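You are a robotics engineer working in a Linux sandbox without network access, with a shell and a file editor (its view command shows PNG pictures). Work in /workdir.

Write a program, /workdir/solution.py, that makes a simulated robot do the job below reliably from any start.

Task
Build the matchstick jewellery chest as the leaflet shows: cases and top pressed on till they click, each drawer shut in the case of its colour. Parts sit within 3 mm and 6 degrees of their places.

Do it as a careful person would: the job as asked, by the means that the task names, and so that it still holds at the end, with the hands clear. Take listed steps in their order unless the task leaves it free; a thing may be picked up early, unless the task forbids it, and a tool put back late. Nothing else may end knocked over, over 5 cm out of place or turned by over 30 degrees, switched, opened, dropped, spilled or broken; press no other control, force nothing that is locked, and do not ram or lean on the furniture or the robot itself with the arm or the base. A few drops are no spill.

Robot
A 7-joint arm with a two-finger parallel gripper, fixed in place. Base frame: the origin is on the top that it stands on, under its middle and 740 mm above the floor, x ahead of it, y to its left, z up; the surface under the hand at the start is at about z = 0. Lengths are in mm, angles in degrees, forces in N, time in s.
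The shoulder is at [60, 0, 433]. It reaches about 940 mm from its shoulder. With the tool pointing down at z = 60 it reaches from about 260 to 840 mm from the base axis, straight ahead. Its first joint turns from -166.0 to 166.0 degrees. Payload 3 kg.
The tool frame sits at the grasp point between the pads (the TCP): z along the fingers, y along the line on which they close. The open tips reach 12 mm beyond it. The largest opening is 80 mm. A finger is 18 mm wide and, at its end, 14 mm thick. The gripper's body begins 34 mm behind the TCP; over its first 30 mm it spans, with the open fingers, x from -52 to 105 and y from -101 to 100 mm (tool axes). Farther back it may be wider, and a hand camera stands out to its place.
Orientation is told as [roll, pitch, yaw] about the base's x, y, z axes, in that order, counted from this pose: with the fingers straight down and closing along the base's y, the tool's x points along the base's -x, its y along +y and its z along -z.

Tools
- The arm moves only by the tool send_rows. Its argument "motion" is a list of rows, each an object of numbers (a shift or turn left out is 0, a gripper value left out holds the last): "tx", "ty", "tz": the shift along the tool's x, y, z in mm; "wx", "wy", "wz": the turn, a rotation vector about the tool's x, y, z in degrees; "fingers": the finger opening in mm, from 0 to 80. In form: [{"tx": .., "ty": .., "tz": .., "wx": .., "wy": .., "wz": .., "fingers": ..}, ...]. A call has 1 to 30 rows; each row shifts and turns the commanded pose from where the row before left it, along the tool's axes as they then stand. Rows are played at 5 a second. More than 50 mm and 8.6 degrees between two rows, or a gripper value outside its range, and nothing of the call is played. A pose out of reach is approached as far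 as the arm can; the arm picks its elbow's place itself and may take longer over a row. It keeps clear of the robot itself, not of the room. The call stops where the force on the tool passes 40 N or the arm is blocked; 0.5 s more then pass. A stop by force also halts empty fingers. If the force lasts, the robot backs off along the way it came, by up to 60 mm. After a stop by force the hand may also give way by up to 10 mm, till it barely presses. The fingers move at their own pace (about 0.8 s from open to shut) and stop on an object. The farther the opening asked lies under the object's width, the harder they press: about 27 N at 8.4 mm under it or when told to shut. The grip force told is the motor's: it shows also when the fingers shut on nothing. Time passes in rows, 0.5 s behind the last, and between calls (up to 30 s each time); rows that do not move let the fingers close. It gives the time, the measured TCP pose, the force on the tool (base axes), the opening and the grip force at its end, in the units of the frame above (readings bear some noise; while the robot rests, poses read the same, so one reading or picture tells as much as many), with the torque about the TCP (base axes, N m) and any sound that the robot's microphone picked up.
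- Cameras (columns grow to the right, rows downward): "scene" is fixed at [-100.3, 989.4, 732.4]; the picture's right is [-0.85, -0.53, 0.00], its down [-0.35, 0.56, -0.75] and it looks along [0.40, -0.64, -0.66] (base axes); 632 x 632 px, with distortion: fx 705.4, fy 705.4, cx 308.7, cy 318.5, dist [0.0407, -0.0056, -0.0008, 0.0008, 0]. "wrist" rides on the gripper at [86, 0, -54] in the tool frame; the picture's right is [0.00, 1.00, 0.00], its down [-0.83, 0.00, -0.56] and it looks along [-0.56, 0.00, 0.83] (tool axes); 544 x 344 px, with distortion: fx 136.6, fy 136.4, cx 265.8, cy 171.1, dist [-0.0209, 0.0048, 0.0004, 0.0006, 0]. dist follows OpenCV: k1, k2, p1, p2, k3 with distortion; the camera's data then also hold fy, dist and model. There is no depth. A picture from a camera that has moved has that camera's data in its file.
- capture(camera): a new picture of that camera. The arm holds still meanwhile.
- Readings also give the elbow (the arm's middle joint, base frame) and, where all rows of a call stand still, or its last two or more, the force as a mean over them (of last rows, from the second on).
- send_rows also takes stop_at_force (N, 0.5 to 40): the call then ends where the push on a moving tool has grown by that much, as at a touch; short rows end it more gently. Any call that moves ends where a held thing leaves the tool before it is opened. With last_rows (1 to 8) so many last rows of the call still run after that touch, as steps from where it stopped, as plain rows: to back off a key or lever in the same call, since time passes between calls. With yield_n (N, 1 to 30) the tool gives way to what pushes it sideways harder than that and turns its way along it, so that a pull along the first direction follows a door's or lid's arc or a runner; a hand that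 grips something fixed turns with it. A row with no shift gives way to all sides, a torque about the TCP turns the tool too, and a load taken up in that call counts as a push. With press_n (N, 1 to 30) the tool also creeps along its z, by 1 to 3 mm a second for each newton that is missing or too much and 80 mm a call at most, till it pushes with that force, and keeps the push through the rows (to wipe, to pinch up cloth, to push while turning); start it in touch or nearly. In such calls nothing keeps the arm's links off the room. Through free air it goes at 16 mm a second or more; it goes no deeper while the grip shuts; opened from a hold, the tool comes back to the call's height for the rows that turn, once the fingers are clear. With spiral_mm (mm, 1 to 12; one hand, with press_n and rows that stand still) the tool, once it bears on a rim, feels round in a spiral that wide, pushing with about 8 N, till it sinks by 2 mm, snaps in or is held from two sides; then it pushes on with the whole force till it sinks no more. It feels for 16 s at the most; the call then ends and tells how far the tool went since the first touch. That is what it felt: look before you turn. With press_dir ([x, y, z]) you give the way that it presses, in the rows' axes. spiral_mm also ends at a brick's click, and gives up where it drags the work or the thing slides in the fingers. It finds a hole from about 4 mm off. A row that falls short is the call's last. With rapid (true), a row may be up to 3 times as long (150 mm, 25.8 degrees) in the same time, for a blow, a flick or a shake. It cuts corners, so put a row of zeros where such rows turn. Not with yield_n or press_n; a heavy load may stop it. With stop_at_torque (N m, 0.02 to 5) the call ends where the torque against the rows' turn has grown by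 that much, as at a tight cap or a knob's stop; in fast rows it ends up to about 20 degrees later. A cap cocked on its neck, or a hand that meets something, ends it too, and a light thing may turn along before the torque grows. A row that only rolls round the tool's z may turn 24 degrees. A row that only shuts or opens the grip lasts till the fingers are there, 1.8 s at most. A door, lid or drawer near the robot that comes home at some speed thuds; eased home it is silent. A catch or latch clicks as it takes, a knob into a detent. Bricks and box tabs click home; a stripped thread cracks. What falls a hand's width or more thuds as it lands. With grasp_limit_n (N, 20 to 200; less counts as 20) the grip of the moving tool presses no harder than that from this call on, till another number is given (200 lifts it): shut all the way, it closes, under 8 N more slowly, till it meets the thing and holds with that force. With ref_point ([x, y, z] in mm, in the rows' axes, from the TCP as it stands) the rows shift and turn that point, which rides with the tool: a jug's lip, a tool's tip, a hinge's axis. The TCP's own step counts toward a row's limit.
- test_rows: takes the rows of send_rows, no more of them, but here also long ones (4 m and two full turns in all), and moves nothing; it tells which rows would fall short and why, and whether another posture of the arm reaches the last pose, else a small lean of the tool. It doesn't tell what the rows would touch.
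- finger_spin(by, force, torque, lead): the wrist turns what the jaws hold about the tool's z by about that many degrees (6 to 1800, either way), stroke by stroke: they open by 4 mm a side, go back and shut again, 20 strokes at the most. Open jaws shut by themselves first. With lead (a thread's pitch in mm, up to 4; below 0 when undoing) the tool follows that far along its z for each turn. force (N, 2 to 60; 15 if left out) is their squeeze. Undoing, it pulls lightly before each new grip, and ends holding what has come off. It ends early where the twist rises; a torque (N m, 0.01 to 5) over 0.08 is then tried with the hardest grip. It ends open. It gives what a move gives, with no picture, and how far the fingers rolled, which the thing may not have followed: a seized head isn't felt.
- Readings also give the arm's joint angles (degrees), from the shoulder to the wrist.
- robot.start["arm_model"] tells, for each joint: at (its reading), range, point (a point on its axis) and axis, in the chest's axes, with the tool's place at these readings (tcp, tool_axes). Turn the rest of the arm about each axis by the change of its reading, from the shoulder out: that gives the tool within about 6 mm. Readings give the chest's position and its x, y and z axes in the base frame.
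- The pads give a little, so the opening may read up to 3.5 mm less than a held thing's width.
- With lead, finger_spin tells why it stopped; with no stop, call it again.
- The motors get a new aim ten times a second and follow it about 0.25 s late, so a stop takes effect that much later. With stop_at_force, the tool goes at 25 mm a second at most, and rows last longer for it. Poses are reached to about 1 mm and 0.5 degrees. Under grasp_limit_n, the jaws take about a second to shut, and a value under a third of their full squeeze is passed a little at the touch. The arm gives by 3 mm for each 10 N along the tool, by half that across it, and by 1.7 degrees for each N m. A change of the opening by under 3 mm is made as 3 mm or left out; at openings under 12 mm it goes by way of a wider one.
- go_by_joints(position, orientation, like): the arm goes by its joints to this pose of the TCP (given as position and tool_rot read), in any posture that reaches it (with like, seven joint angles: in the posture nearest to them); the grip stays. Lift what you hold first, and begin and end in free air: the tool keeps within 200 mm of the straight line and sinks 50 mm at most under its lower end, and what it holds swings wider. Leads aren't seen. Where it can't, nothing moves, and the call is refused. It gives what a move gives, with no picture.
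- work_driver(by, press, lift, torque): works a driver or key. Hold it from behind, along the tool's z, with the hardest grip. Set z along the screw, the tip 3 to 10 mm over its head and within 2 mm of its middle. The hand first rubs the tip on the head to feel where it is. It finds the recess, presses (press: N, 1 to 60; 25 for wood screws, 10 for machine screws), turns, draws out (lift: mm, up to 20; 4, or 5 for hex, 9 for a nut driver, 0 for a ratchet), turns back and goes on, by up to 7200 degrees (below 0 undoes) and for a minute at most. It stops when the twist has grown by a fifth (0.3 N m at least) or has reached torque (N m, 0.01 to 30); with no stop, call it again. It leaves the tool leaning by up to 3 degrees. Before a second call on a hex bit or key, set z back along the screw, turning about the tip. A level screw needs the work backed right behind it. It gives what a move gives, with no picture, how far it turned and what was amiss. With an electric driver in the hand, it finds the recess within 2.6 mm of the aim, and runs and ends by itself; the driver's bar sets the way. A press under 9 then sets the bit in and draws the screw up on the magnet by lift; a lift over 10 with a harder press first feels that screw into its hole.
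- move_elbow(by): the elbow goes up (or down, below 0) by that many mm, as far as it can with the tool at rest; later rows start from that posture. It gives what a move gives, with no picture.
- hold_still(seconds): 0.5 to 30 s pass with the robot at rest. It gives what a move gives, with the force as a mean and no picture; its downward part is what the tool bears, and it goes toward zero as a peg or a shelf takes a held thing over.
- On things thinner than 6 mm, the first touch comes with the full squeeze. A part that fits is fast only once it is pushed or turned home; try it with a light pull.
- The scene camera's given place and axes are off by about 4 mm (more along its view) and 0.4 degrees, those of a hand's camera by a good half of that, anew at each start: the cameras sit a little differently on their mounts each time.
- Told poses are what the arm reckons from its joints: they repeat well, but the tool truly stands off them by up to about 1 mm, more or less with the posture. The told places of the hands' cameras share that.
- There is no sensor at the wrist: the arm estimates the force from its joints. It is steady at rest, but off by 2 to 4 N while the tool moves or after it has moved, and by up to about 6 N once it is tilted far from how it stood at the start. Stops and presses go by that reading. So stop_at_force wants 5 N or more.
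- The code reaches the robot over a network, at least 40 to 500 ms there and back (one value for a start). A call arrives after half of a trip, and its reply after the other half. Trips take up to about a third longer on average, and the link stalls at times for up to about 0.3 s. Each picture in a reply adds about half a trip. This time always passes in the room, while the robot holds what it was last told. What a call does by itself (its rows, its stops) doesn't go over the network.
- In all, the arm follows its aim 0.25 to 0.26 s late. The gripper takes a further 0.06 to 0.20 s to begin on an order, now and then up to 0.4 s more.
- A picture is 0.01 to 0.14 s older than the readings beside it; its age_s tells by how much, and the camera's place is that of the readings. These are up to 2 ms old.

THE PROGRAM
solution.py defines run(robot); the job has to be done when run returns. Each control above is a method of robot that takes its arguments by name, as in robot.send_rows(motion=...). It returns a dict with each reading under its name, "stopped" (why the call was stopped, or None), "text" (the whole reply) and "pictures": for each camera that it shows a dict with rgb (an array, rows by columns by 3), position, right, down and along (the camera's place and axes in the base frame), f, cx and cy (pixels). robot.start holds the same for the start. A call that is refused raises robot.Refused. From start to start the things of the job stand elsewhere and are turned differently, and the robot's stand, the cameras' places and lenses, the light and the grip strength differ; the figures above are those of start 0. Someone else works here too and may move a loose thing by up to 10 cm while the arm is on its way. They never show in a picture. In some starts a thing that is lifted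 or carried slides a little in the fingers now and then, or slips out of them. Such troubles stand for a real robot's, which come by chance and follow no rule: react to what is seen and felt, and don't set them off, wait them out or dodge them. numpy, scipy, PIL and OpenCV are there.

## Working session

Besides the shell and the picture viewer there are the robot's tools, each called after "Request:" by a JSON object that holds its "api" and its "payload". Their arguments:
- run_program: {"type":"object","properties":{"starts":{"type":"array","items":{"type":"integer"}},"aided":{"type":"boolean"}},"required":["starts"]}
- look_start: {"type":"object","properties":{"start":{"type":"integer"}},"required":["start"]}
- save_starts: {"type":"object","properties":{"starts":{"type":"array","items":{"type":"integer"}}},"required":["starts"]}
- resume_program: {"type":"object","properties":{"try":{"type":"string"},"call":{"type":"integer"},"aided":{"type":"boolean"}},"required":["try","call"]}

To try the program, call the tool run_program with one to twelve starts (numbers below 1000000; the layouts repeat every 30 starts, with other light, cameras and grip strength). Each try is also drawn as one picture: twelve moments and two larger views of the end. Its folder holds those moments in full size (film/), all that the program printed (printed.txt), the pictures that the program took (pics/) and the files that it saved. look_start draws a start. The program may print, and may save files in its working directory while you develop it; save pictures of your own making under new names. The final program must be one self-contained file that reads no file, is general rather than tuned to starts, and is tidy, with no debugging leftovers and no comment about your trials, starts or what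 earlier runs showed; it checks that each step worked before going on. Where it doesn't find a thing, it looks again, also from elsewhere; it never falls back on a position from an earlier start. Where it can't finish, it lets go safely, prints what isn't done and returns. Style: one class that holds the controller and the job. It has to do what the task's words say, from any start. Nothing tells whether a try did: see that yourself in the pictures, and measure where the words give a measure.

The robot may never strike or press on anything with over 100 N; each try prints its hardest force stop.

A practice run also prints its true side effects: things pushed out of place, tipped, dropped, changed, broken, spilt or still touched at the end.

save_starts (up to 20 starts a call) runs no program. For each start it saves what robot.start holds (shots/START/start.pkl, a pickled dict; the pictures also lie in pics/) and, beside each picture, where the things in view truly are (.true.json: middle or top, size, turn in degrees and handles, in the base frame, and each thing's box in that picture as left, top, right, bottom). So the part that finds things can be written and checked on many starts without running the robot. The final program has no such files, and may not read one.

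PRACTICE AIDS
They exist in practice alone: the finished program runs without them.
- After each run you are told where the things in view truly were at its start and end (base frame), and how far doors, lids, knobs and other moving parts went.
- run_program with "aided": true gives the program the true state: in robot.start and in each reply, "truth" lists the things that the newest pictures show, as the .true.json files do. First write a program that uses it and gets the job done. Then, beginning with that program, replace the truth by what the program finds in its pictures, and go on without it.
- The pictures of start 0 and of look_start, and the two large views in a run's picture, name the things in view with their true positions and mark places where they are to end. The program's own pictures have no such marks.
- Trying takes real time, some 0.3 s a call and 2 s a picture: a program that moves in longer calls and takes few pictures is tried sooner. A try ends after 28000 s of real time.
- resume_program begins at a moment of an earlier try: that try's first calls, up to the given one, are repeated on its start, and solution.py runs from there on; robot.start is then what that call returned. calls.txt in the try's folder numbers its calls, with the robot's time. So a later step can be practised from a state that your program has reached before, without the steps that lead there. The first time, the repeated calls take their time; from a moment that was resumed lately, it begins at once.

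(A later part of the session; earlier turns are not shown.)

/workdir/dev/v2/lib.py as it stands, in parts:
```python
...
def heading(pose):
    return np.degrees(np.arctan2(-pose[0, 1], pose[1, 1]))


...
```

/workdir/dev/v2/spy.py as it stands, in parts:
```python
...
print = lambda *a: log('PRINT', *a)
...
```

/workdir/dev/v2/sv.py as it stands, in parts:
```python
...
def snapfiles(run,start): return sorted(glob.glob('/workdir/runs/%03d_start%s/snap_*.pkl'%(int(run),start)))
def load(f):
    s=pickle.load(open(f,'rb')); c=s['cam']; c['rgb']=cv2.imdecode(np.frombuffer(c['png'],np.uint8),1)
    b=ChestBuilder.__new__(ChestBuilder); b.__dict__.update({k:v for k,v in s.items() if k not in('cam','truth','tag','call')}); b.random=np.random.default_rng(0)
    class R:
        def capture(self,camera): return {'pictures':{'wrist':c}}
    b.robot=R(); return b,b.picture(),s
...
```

View /workdir/tmp/a.png

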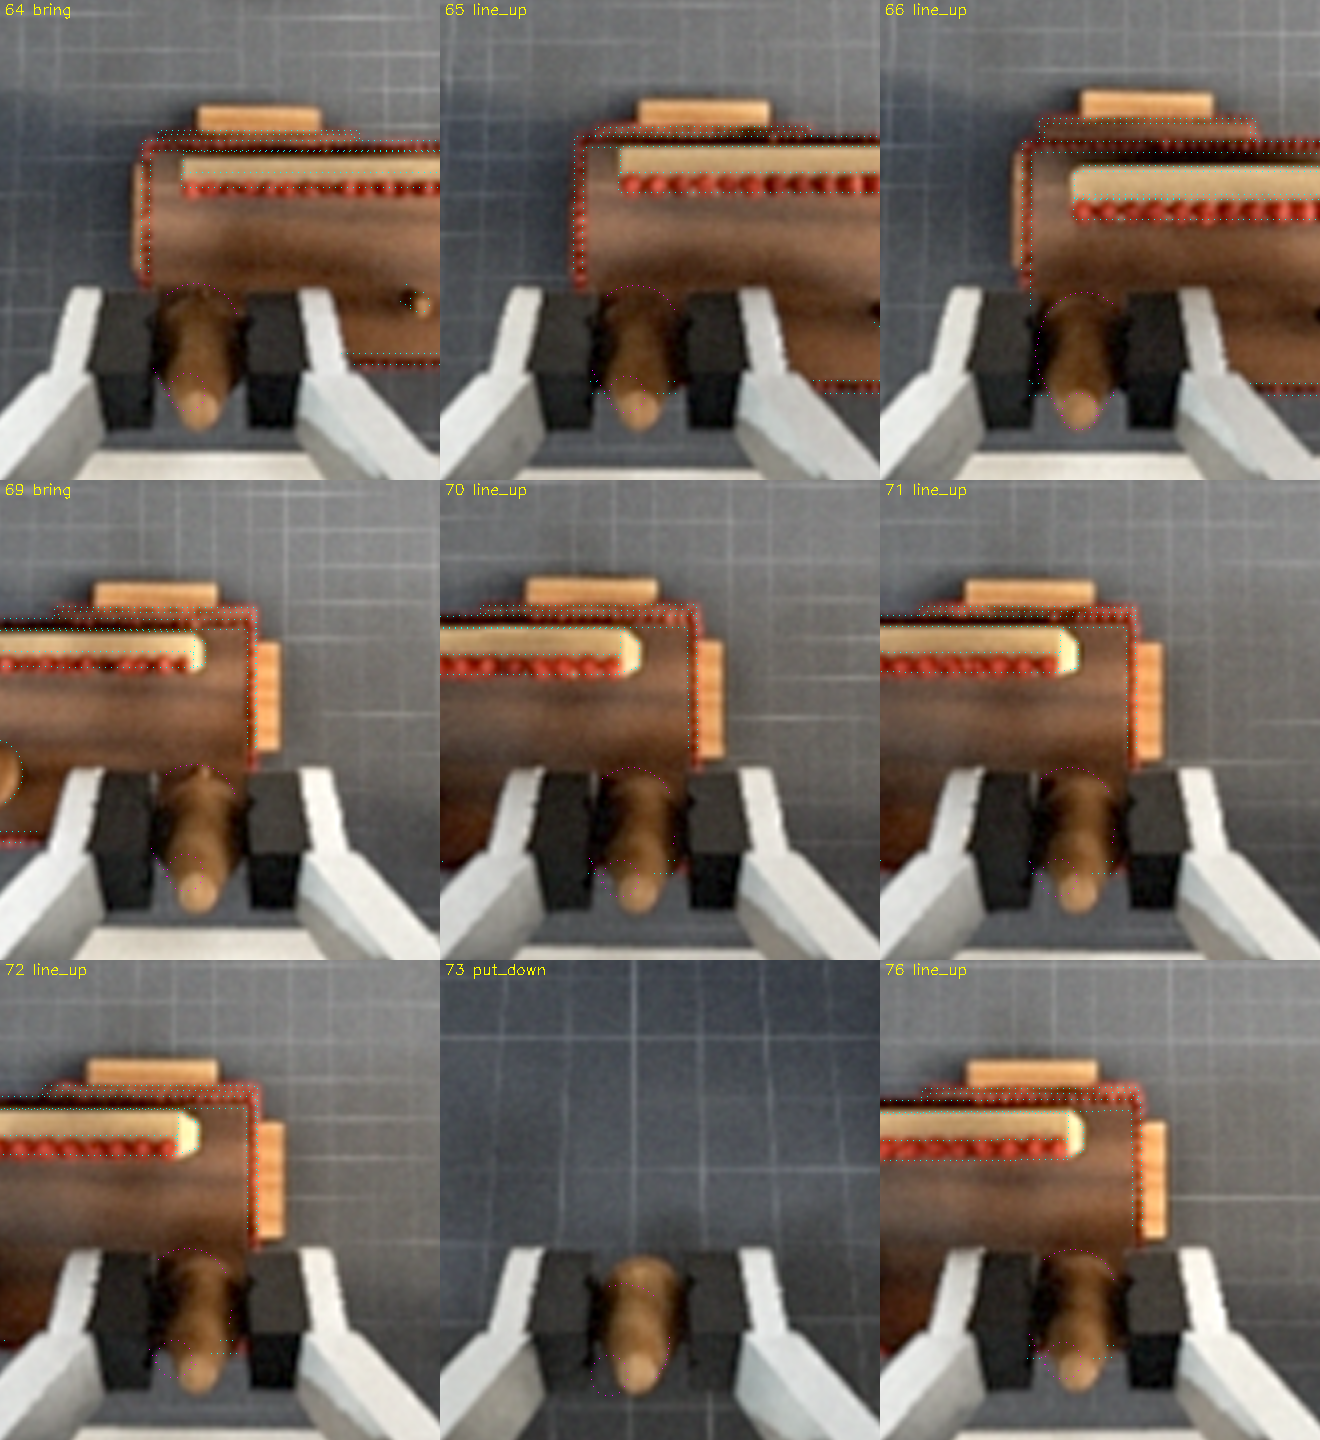

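```bash
cd /workdir; grep -E "mount|held|SLID|PLACED|hover" runs/028_start1/log.txt | cut -c1-130 | head -75
```

```text
mount [-0.79, 3.23, 2.75, -0.2, -0.1, -0.12] board [502.5 167.8  26.4] -45.00 err [-0.2 -0.5 -0.6] a-0 t0/0
 hover 9 red case 1.30/0.51 err [-0.1 -0.8 -0.5] a-0 t0/0 
  held 10 [-0.2 -1.1  0.1  0.2] 42.5/0.60 42.8/0.60 err [-0.5 -1.4 -1.1] a-0 t0/0
  held 11 [-0.2  0.3  0.1  0.1] 44.1/0.62 44.0/0.61 err [ 0.5 -1.  -0.1] a-0 t0/0
PLACED red case 12 [ 0.2  0.  -0.3  0.2  0.2  0.1] 0.53 err [-1.  -1.3 -0.4] a0 t0/0 #57 t91
 hover 13 green case 1.35/0.56 err [ 0.4 -1.4 -0.6] a-0 t0/0 
  held 14 [ 0.1 -1.   0.1  0.5] 39.7/0.57 41.9/0.59 err [ 0.3 -1.  -0.3] a-0 t1/0
  held 15 [-0.2  0.3 -0.1  0.3] 40.5/0.58 41.4/0.59 err [-0.8 -0.9 -0.8] a-0 t0/1
PLACED green case 16 [ 0.   0.  -0.2  0.2  0.2  0.1] 0.56 err [-0.4 -1.4 -0.4] a0 t0/0 #83 t122
 hover 17 blue case 1.35/0.60 err [ 0.4 -1.4 -0.5] a-0 t0/0 
  held 18 [-0.1 -1.1  0.1  0. ] 42.9/0.61 45.3/0.64 err [-0.6 -1.  -0.4] a0 t0/0
  held 19 [-0.1  0.   0.1 -0. ] 43.9/0.62 45.0/0.63 err [-0.4 -1.5 -0.4] a-1 t0/0
PLACED blue case 20 [-0.2  0.1 -0.3  0.2  0.6  0.2] 0.61 err [-0.1 -1.1 -0.4] a-1 t0/0 #107 t152
 hover 21 yellow case 1.45/0.62 err [ 0.2 -1.5 -0.5] a0 t0/0 
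  held 22 [ 0.1 -0.9  0.1  0.2] 40.7/0.58 42.4/0.61 err [-0.1 -1.  -0.4] a-0 t0/0
  held 23 [ 0.2 -0.2  0.1  0.3] 40.7/0.58 44.0/0.62 err [ 0.  -1.1 -0.3] a0 t0/0
PLACED yellow case 24 [-0.2  0.  -0.2  0.   0.5  0.1] 0.60 err [-0.4 -1.5 -0.4] a-1 t0/0 #135 t187
 hover 25 top 1.29/0.50 err [-1.5 -0.5 -0.4] a0 t0/0 
  held 26 [ 0.   0.9 -0.1  0.9] 32.2/0.49 33.9/0.50 err [-1.4 -1.1  0.5] a0 t0/0
  held 27 [ 0.4 -0.   0.2  0.1] 29.8/0.46 29.8/0.46 err [-1.3 -0.1  0.1] a-0 t0/1
PLACED top 28 [ 0.  -0.3  0.4 -0.6 -0.2 -0.1] 0.48 err [-1.4 -0.4 -0.6] a0 t0/0 #164 t224
 hover 29 red drawer 1.47/0.66 err [-0.6 -1.   0.2] a-0 t0/0 
  held 30 [-0.  -0.7 -0.1  0. ] 35.0/0.54 35.1/0.55 err [-1.1 -1.3 -0.3] a0 t0/0
 hover 31 red drawer 1.45/0.74 err [-0.7 -2.   0.1] a-0 t0/0 
  held 32 [0.2 1.6 0.  0.1] 42.1/0.76 42.2/0.76 err [-0.7 -1.7 -0.6] a-0 t0/0
  held 33 [ 0.2 -0.2  0.   0. ] 43.9/0.78 44.0/0.79 err [-1.  -1.2  0. ] a-1 t0/0
  held 34 [-0.1  0.3  0.   0. ] 31.2/0.75 31.7/0.76 err [-1.6 -1.9 -0.2] a0 t0/1
  held 35 [-0.  -0.1  0.   0. ] 28.6/0.75 29.2/0.76 err [-1.2 -2.1 -0.2] a0 t0/1
PLACED red drawer 36 [ 0.3 -0.1 -0.   0.   0.  -0. ] 0.25 err [-1.6 -1.8 -0.4] a1 t0/0 #214 t312
 hover 37 green drawer 1.43/0.72 err [-1.5 -1.7  0.6] a0 t0/0 
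  held 38 [-0.8  1.5 -0.2 -0.1] 43.9/0.78 44.4/0.79 err [-0.8 -1.4  0.2] a-0 t0/0
  held 39 [ 0.   0.3 -0.1 -0.1] 44.4/0.80 44.9/0.80 err [-1.1 -1.5 -0.2] a-0 t0/0
  held 40 [-0.3 -0.1 -0.   0. ] 32.8/0.78 33.8/0.79 err [-1.1 -2.  -0.4] a-0 t0/0
  held 41 [ 0.1  0.  -0.   0. ] 30.7/0.79 31.6/0.81 err [-0.8 -1.7 -0.5] a-0 t0/0
PLACED green drawer 42 [ 1.5  0.1  0.   0.   0.  -0. ] 0.35 BAD [-2.  -1.8 -0.2] a1 t0/0 #246 t365
 hover 43 blue drawer 1.39/0.69 err [-2.1 -1.2  0.2] a-0 t0/0 
  held 44 [ 0.4 -1.  -0.1  0.1] 38.0/0.56 38.1/0.56 err [-1.7 -0.9 -0.9] a-0 t0/0
 hover 45 blue drawer 1.44/0.73 err [-0.9 -1.4  0. ] a0 t0/0 
  held 46 [-0.2  1.2  0.1  0.2] 39.5/0.72 41.1/0.75 err [-1.2 -1.8 -0.2] a-0 t0/0
  held 47 [ 0.   0.3 -0.   0. ] 41.4/0.75 43.2/0.78 err [-1.5 -1.4 -0.6] a0 t0/0
  held 48 [ 0.3 -0.  -0.   0. ] 30.8/0.74 32.5/0.77 err [-1.7 -1.3 -0.6] a-0 t0/0
  held 49 [-0.   0.1  0.   0. ] 27.3/0.73 29.7/0.76 29.6/0.76 err [-1.3 -1.7  0.1] a-0 t0/0
PLACED blue drawer 50 [ 1.6 -0.1 -0.   0.   0.   0. ] 0.35 err [-1.6 -1.8 -0.5] a0 t0/0 #296 t450
 hover 51 yellow drawer 1.45/0.65 BAD [-2.5 -1.1  0.2] a0 t0/0 
  held 52 [0.2 1.5 0.2 0.6] 20.9/0.52 22.2/0.55 BAD [-2.9 -1.2 -0.5] a0 t1/0
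 hover 53 yellow drawer 1.62/0.79 err [-0.8 -1.2 -0. ] a0 t0/0 
  held 54 [-0.7  1.5 -0.  -0.1] 39.2/0.72 39.1/0.72 err [-0.7 -1.9 -0.9] a-0 t0/0
  held 55 [-0.3 -0.   0.   0. ] 40.8/0.74 40.9/0.74 err [-0.2 -1.5 -0.5] a-1 t0/0
  held 56 [ 0.  0. -0. -0.] 29.7/0.72 29.9/0.72 err [-0.9 -1.7 -0.7] a-0 t0/0
  held 57 [ 0.6  0.2 -0.  -0. ] 26.5/0.71 26.6/0.72 err [-0.9 -2.1 -0.7] a0 t0/0
PLACED yellow drawer 58 [ 0.3  0.1  0.  -0.   0.   0. ] 0.37 err [-1.2 -1.7 -1. ] a-0 t0/0 #346 t530
 hover 59 mirror 1.09/0.51 err [-0.1 -1.4 -0.7] a-1 t0/0 
  held 60 [ 0.6 -1.   0.3  0.6] 15.5/0.39 16.1/0.39 err [ 0.9 -1.1 -0.9] a-1 t1/1
  held 61 [-0.3 -0.2 -0.1  0. ] 19.0/0.44 19.2/0.44 err [ 0.4 -1.5 -1.3] a0 t0/1
PLACED mirror 62 [-0.3 -0.  -0.2  0.  -0.3 -0.1] 0.52 err [ 0.3 -1.6 -0.9] a-0 t0/0 #377 t574
 hover 63 left cone 1.61/0.65 err [-0.6 -1.2 -1. ] a0 t0/0 
  held 64 [ 0.   0.1  0.  -0. ] -0.4/0.07 0.6/0.26 0.6/0.20 err [ 1.3  0.2 -1.1] a0 t0/1
  SLID 65 [ 1.8  1.7 -0.7  1.7] -0.3/0.08 0.4/0.21 1.1/0.30 err [-0.4 -1.5 -0.9] a0 t2/1
  held 66 [-0.2  0.  -0.  -0. ] 1.1/0.30 1.1/0.29 1.0/0.30 BAD [-0.2 -2.  -1.7] a0 t0/2
PLACED left cone 67 [-0.2  0.3  0.   0.   0.   0. ] 0.57 err [-0.4 -2.2 -1.2] a0 t0/0 #412 t623
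 hover 68 right cone 1.51/0.62 err [-0.6 -1.1 -1.1] a0 t0/0 
  held 69 [ 0.4 -0.6  0.  -0. ] 0.0/0.15 0.6/0.26 0.7/0.26 err [ 0.8  0.7 -1.2] a0 t0/0
  held 70 [ 0.1 -0.4  0.  -0. ] -0.2/0.12 0.4/0.23 0.5/0.26 err [ 0.5  0.8 -0.7] a0 t0/0
  held 71 [ 0.2 -0.4  0.  -0. ] -0.2/0.12 0.1/0.16 0.3/0.21 err [ 1.2  1.4 -0.5] a0 t0/0
  SLID 72 [ 3.3 -0.5  3.1 -9.3] 0.0/0.16 0.5/0.23 1.5/0.40 BAD [-2.7  2.6  1.9] a0 t9/0
  SLID 73 [-0.2 -0.4 -0.2 -4.4] 1.2/0.37 2.4/0.53 2.3/0.53 BAD [-2.4  2.5  1.9] a0 t4/9
 hover 74 right cone 1.56/0.58 err [-1.1 -1.1 -1.1] a0 t0/0 
  held 75 [ 0.2 -0.2  0.   0. ] 0.1/0.17 0.7/0.27 1.1/0.34 err [ 0.6 -0.  -0.2] a0 t0/0
  held 76 [ 0.2  0.1  0.  -0. ] 0.0/0.15 0.6/0.29 0.7/0.31 err [ 0.4 -0.2 -0.7] a0 t0/0
  SLID 77 [1.5 1.4 0.1 1.9] 0.1/0.16 1.1/0.30 1.5/0.38 err [-0.8 -0.8 -0.2] a0 t2/2
  held 78 [-0.1  0.5 -0.  -0. ] 1.3/0.33 1.5/0.37 err [-1.1 -2.  -0.1] a0 t0/0
PLACED right cone 79 [-0.2 -0.6  0.  -0.  -0.   0. ] 0.54 err [-1.  -1.4 -1.3] a0 t0/0 #496 t737
```

```bash
cd /workdir/dev/v2; export OMP_NUM_THREADS=1; python - <<'EOF'
from sv import *
np.set_printoptions(suppress=True,precision=2,linewidth=200)
for run,st in ((28,1),(27,6),(28,2)):
  fs=snapfiles(run,st); print(st)
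  for k in (0,2,3,4,9,10,11,25,26,31,32,33,60,64,66):
    s=pickle.load(open(fs[k],'rb')); c=s['cam']
    P=np.eye(4); P[:3,:3]=np.array([c['right'],c['down'],c['along']]).T; P[:3,3]=c['position']
    r=inv(s['pose'])@P; b=inv(s['board'])@s['pose']
    print(k,s['tag'][:6],'yaw %4.0f'%heading(b),r[:3,3],r[:3,2]*100, s['opening'], c.get('age_s'))
EOF
```

```text
1
0 calibr yaw    0 [ 86.67  -0.91 -55.25] [-56.22   0.09  82.71] 80.1 0.104
2 calibr yaw   45 [ 87.1   -0.56 -55.05] [-56.31   0.03  82.63] 80.1 0.099
3 calibr yaw  120 [ 86.36   0.93 -54.79] [-56.3   -0.03  82.64] 80.1 0.09
4 calibr yaw -180 [ 85.52   1.23 -54.92] [-56.25  -0.07  82.68] 80.1 0.099
9 take yaw   -0 [ 86.13  -1.24 -54.65] [-56.31  -0.01  82.65] 71.1 0.089
10 bring yaw   -0 [ 86.26  -1.43 -54.9 ] [-56.31   0.02  82.64] 57.9 0.074
11 line_u yaw    0 [ 86.36  -1.04 -55.1 ] [-56.21  -0.    82.71] 57.9 0.072
25 take yaw   90 [ 87.03   0.46 -54.9 ] [-56.28  -0.1   82.66] 71.1 0.092
26 bring yaw   90 [ 87.02   0.5  -54.81] [-56.31  -0.01  82.64] 57.3 0.072
31 take yaw -180 [ 85.94   1.31 -55.13] [-56.25  -0.05  82.68] 58.8 0.087
32 bring yaw -180 [ 85.6    1.47 -55.35] [-56.16   0.02  82.74] 45.9 0.082
33 line_u yaw  180 [ 85.45   1.18 -55.41] [-56.19  -0.06  82.72] 45.9 0.1
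60 bring yaw    1 [ 86.14  -1.38 -55.  ] [-56.21   0.01  82.71] 56.1 0.087
64 bring yaw -179 [ 85.28   1.06 -55.58] [-56.21  -0.06  82.71] 15.9 0.087
66 line_u yaw -179 [ 85.68   1.19 -55.14] [-56.26  -0.03  82.68] 15.9 0.101
6
0 calibr yaw   -0 [ 84.5   -0.36 -54.9 ] [-56.08  -0.08  82.8 ] 80.0 0.037
2 calibr yaw   45 [ 85.47  -1.14 -54.8 ] [-56.16  -0.04  82.74] 80.0 0.038
3 calibr yaw  120 [ 86.77  -0.72 -54.8 ] [-56.27   0.02  82.66] 80.0 0.029
4 calibr yaw -180 [ 87.04   0.76 -54.1 ] [-56.4    0.12  82.58] 80.0 0.039
9 take yaw   -0 [ 84.79  -0.34 -54.86] [-56.18  -0.19  82.73] 71.0 0.036
10 bring yaw   -0 [ 84.89  -0.64 -54.75] [-56.18  -0.12  82.73] 58.0 0.023
11 line_u yaw   -0 [ 84.72  -0.55 -54.99] [-56.14  -0.19  82.75] 58.0 0.046
25 take yaw   90 [ 86.09  -1.1  -54.75] [-56.22   0.14  82.7 ] 71.0 0.045
26 bring yaw   90 [ 86.2   -1.15 -54.7 ] [-56.22   0.03  82.7 ] 57.2 0.029
31 take yaw  180 [ 86.32   0.68 -54.24] [-56.31   0.13  82.64] 58.9 0.027
32 bring yaw  180 [ 86.59   0.42 -53.83] [-56.35   0.1   82.61] 45.9 0.052
33 line_u yaw  180 [ 86.36   0.52 -54.04] [-56.37   0.07  82.6 ] 45.9 0.03
60 feed yaw  180 [ 86.65   0.52 -53.72] [-56.45   0.08  82.54] 45.9 0.027
64 bring yaw   -0 [ 84.71  -0.37 -54.83] [-56.1   -0.02  82.78] 56.0 0.031
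66 see_pl yaw    0 [ 84.61  -0.18 -54.85] [-56.12  -0.11  82.77] 69.0 0.038
2
0 calibr yaw   -0 [ 86.4  -1.2 -55. ] [-56.38  -0.08  82.59] 79.9 0.018
2 calibr yaw   45 [ 87.    -0.16 -54.75] [-56.2   -0.17  82.71] 79.9 0.042
3 calibr yaw  120 [ 85.97   1.39 -55.15] [-56.07  -0.    82.8 ] 79.9 0.021
4 calibr yaw -180 [ 84.88   1.2  -55.79] [-56.05   0.07  82.82] 79.9 0.033
9 line_u yaw    0 [ 86.42  -1.12 -55.06] [-56.29  -0.05  82.67] 58.1 0.021
10 see_pl yaw    0 [ 86.61  -0.95 -54.95] [-56.41  -0.1   82.57] 71.0 0.036
11 take yaw    0 [ 86.89  -1.14 -54.84] [-56.38  -0.01  82.59] 71.0 0.04
25 bring yaw   90 [ 86.62   1.04 -55.  ] [-56.16  -0.08  82.75] 57.0 0.029
26 line_u yaw   90 [ 86.73   0.92 -54.9 ] [-56.18  -0.15  82.73] 57.0 0.019
31 bring yaw -180 [ 85.37   1.31 -55.7 ] [-56.08   0.15  82.8 ] 45.9 0.026
32 line_u yaw -180 [ 85.28   1.01 -55.65] [-56.09  -0.04  82.79] 45.9 0.04
33 feed yaw -180 [ 85.55   0.9  -55.58] [-56.12   0.09  82.76] 45.9 0.018
60 line_u yaw   -1 [ 86.88  -1.05 -54.7 ] [-56.32  -0.1   82.63] 56.2 0.027
64 line_u yaw  179 [ 84.96   1.09 -55.47] [-56.1    0.04  82.77] 15.5 0.035
66 take yaw   98 [ 87.05   0.91 -54.21] [-56.18  -0.2   82.73] 29.6 0.023
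```

```bash
cd /workdir/dev/v2; export OMP_NUM_THREADS=1; grep -h "PLACED.*drawer" /workdir/runs/02[78]_*/log.txt | cut -c1-90; python sv.py 28 9 "[38,39,40,49]" 2 4 1 "(192,110,342,250)" && echo ok
```

```text
PLACED red drawer 36 [ 0.2  0.1 -0.  -0.   0.   0. ] 0.37 err [-0.  -1.1 -0.1] a-0 t0/0 #2
PLACED green drawer 44 [ 0.4 -0.1 -0.   0.   0.  -0. ] 0.38 err [-0.   0.4 -0.2] a-0 t0/0 
PLACED blue drawer 54 [ 0.3 -0.1 -0.  -0.  -0.   0. ] 0.40 err [ 0.4  0.2 -0.3] a-0 t0/0 #
PLACED yellow drawer 62 [ 0.1 -0.   0.   0.   0.   0. ] 0.50 err [ 0.4 -0.8 -0.6] a-0 t0/0
PLACED red drawer 36 [ 0.3 -0.1 -0.   0.   0.  -0. ] 0.25 err [-1.6 -1.8 -0.4] a1 t0/0 #21
PLACED green drawer 42 [ 1.5  0.1  0.   0.   0.  -0. ] 0.35 BAD [-2.  -1.8 -0.2] a1 t0/0 #
PLACED blue drawer 50 [ 1.6 -0.1 -0.   0.   0.   0. ] 0.35 err [-1.6 -1.8 -0.5] a0 t0/0 #2
PLACED yellow drawer 58 [ 0.3  0.1  0.  -0.   0.   0. ] 0.37 err [-1.2 -1.7 -1. ] a-0 t0/0
PLACED red drawer 36 [ 0.7  0.1 -0.  -0.  -0.  -0. ] 0.32 err [-0.3  0.5 -0.7] a0 t0/0 #21
PLACED green drawer 51 [0.5 0.  0.  0.  0.  0. ] 0.29 err [-0.4  0.5 -0.1] a0 t0/0 #282 t4
PLACED blue drawer 59 [ 0.1 -0.1  0.  -0.   0.   0. ] 0.32 err [-0.3  1.8 -0.6] a0 t0/0 #3
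PLACED yellow drawer 67 [ 0.1  0.1  0.   0.   0.  -0. ] 0.47 err [ 0.1  1.1 -0.8] a0 t0/0 
PLACED red drawer 35 [-0.1  0.  -0.  -0.   0.   0. ] 0.26 err [-1.  -1.7  0.1] a0 t0/0 #24
PLACED green drawer 41 [-0.6 -0.   0.  -0.  -0.  -0. ] 0.31 err [-1.2 -1.8  0.5] a0 t0/0 #
PLACED blue drawer 49 [ 0.2  0.1  0.  -0.  -0.  -0. ] 0.35 BAD [-1.7 -2.1  0.4] a0 t0/0 #3
PLACED yellow drawer 57 [ 0.5 -0.   0.  -0.  -0.  -0. ] 0.50 err [-1.4 -2.  -0.3] a0 t0/0 
PLACED red drawer 37 [-8.9  0.  -0.  -0.  -0.   0. ] 0.29 err [-0.2 -2.  -0.1] a-0 t0/0 #2
PLACED red drawer 38 [-8.6 -0.  -0.  -0.   0.  -0. ] 0.29 err [-0.2 -2.   0.2] a-0 t0/0 #2
PLACED red drawer 39 [-9.1 -0.1 -0.   0.  -0.   0. ] 0.28 err [-0.4 -2.2  0.1] a-0 t0/0 #2
PLACED green drawer 45 [ 0.1  0.1  0.  -0.   0.   0. ] 0.34 err [-0.3 -2.1  0.3] a-0 t0/0 
PLACED blue drawer 53 [ 0.3  0.   0.  -0.   0.   0. ] 0.38 err [-0.2 -2.2  0.1] a-0 t0/0 #
PLACED yellow drawer 61 [ 0.6 -0.1  0.  -0.  -0.  -0. ] 0.48 err [ 0.4 -1.9 -0.5] a-0 t0/0
ok
```

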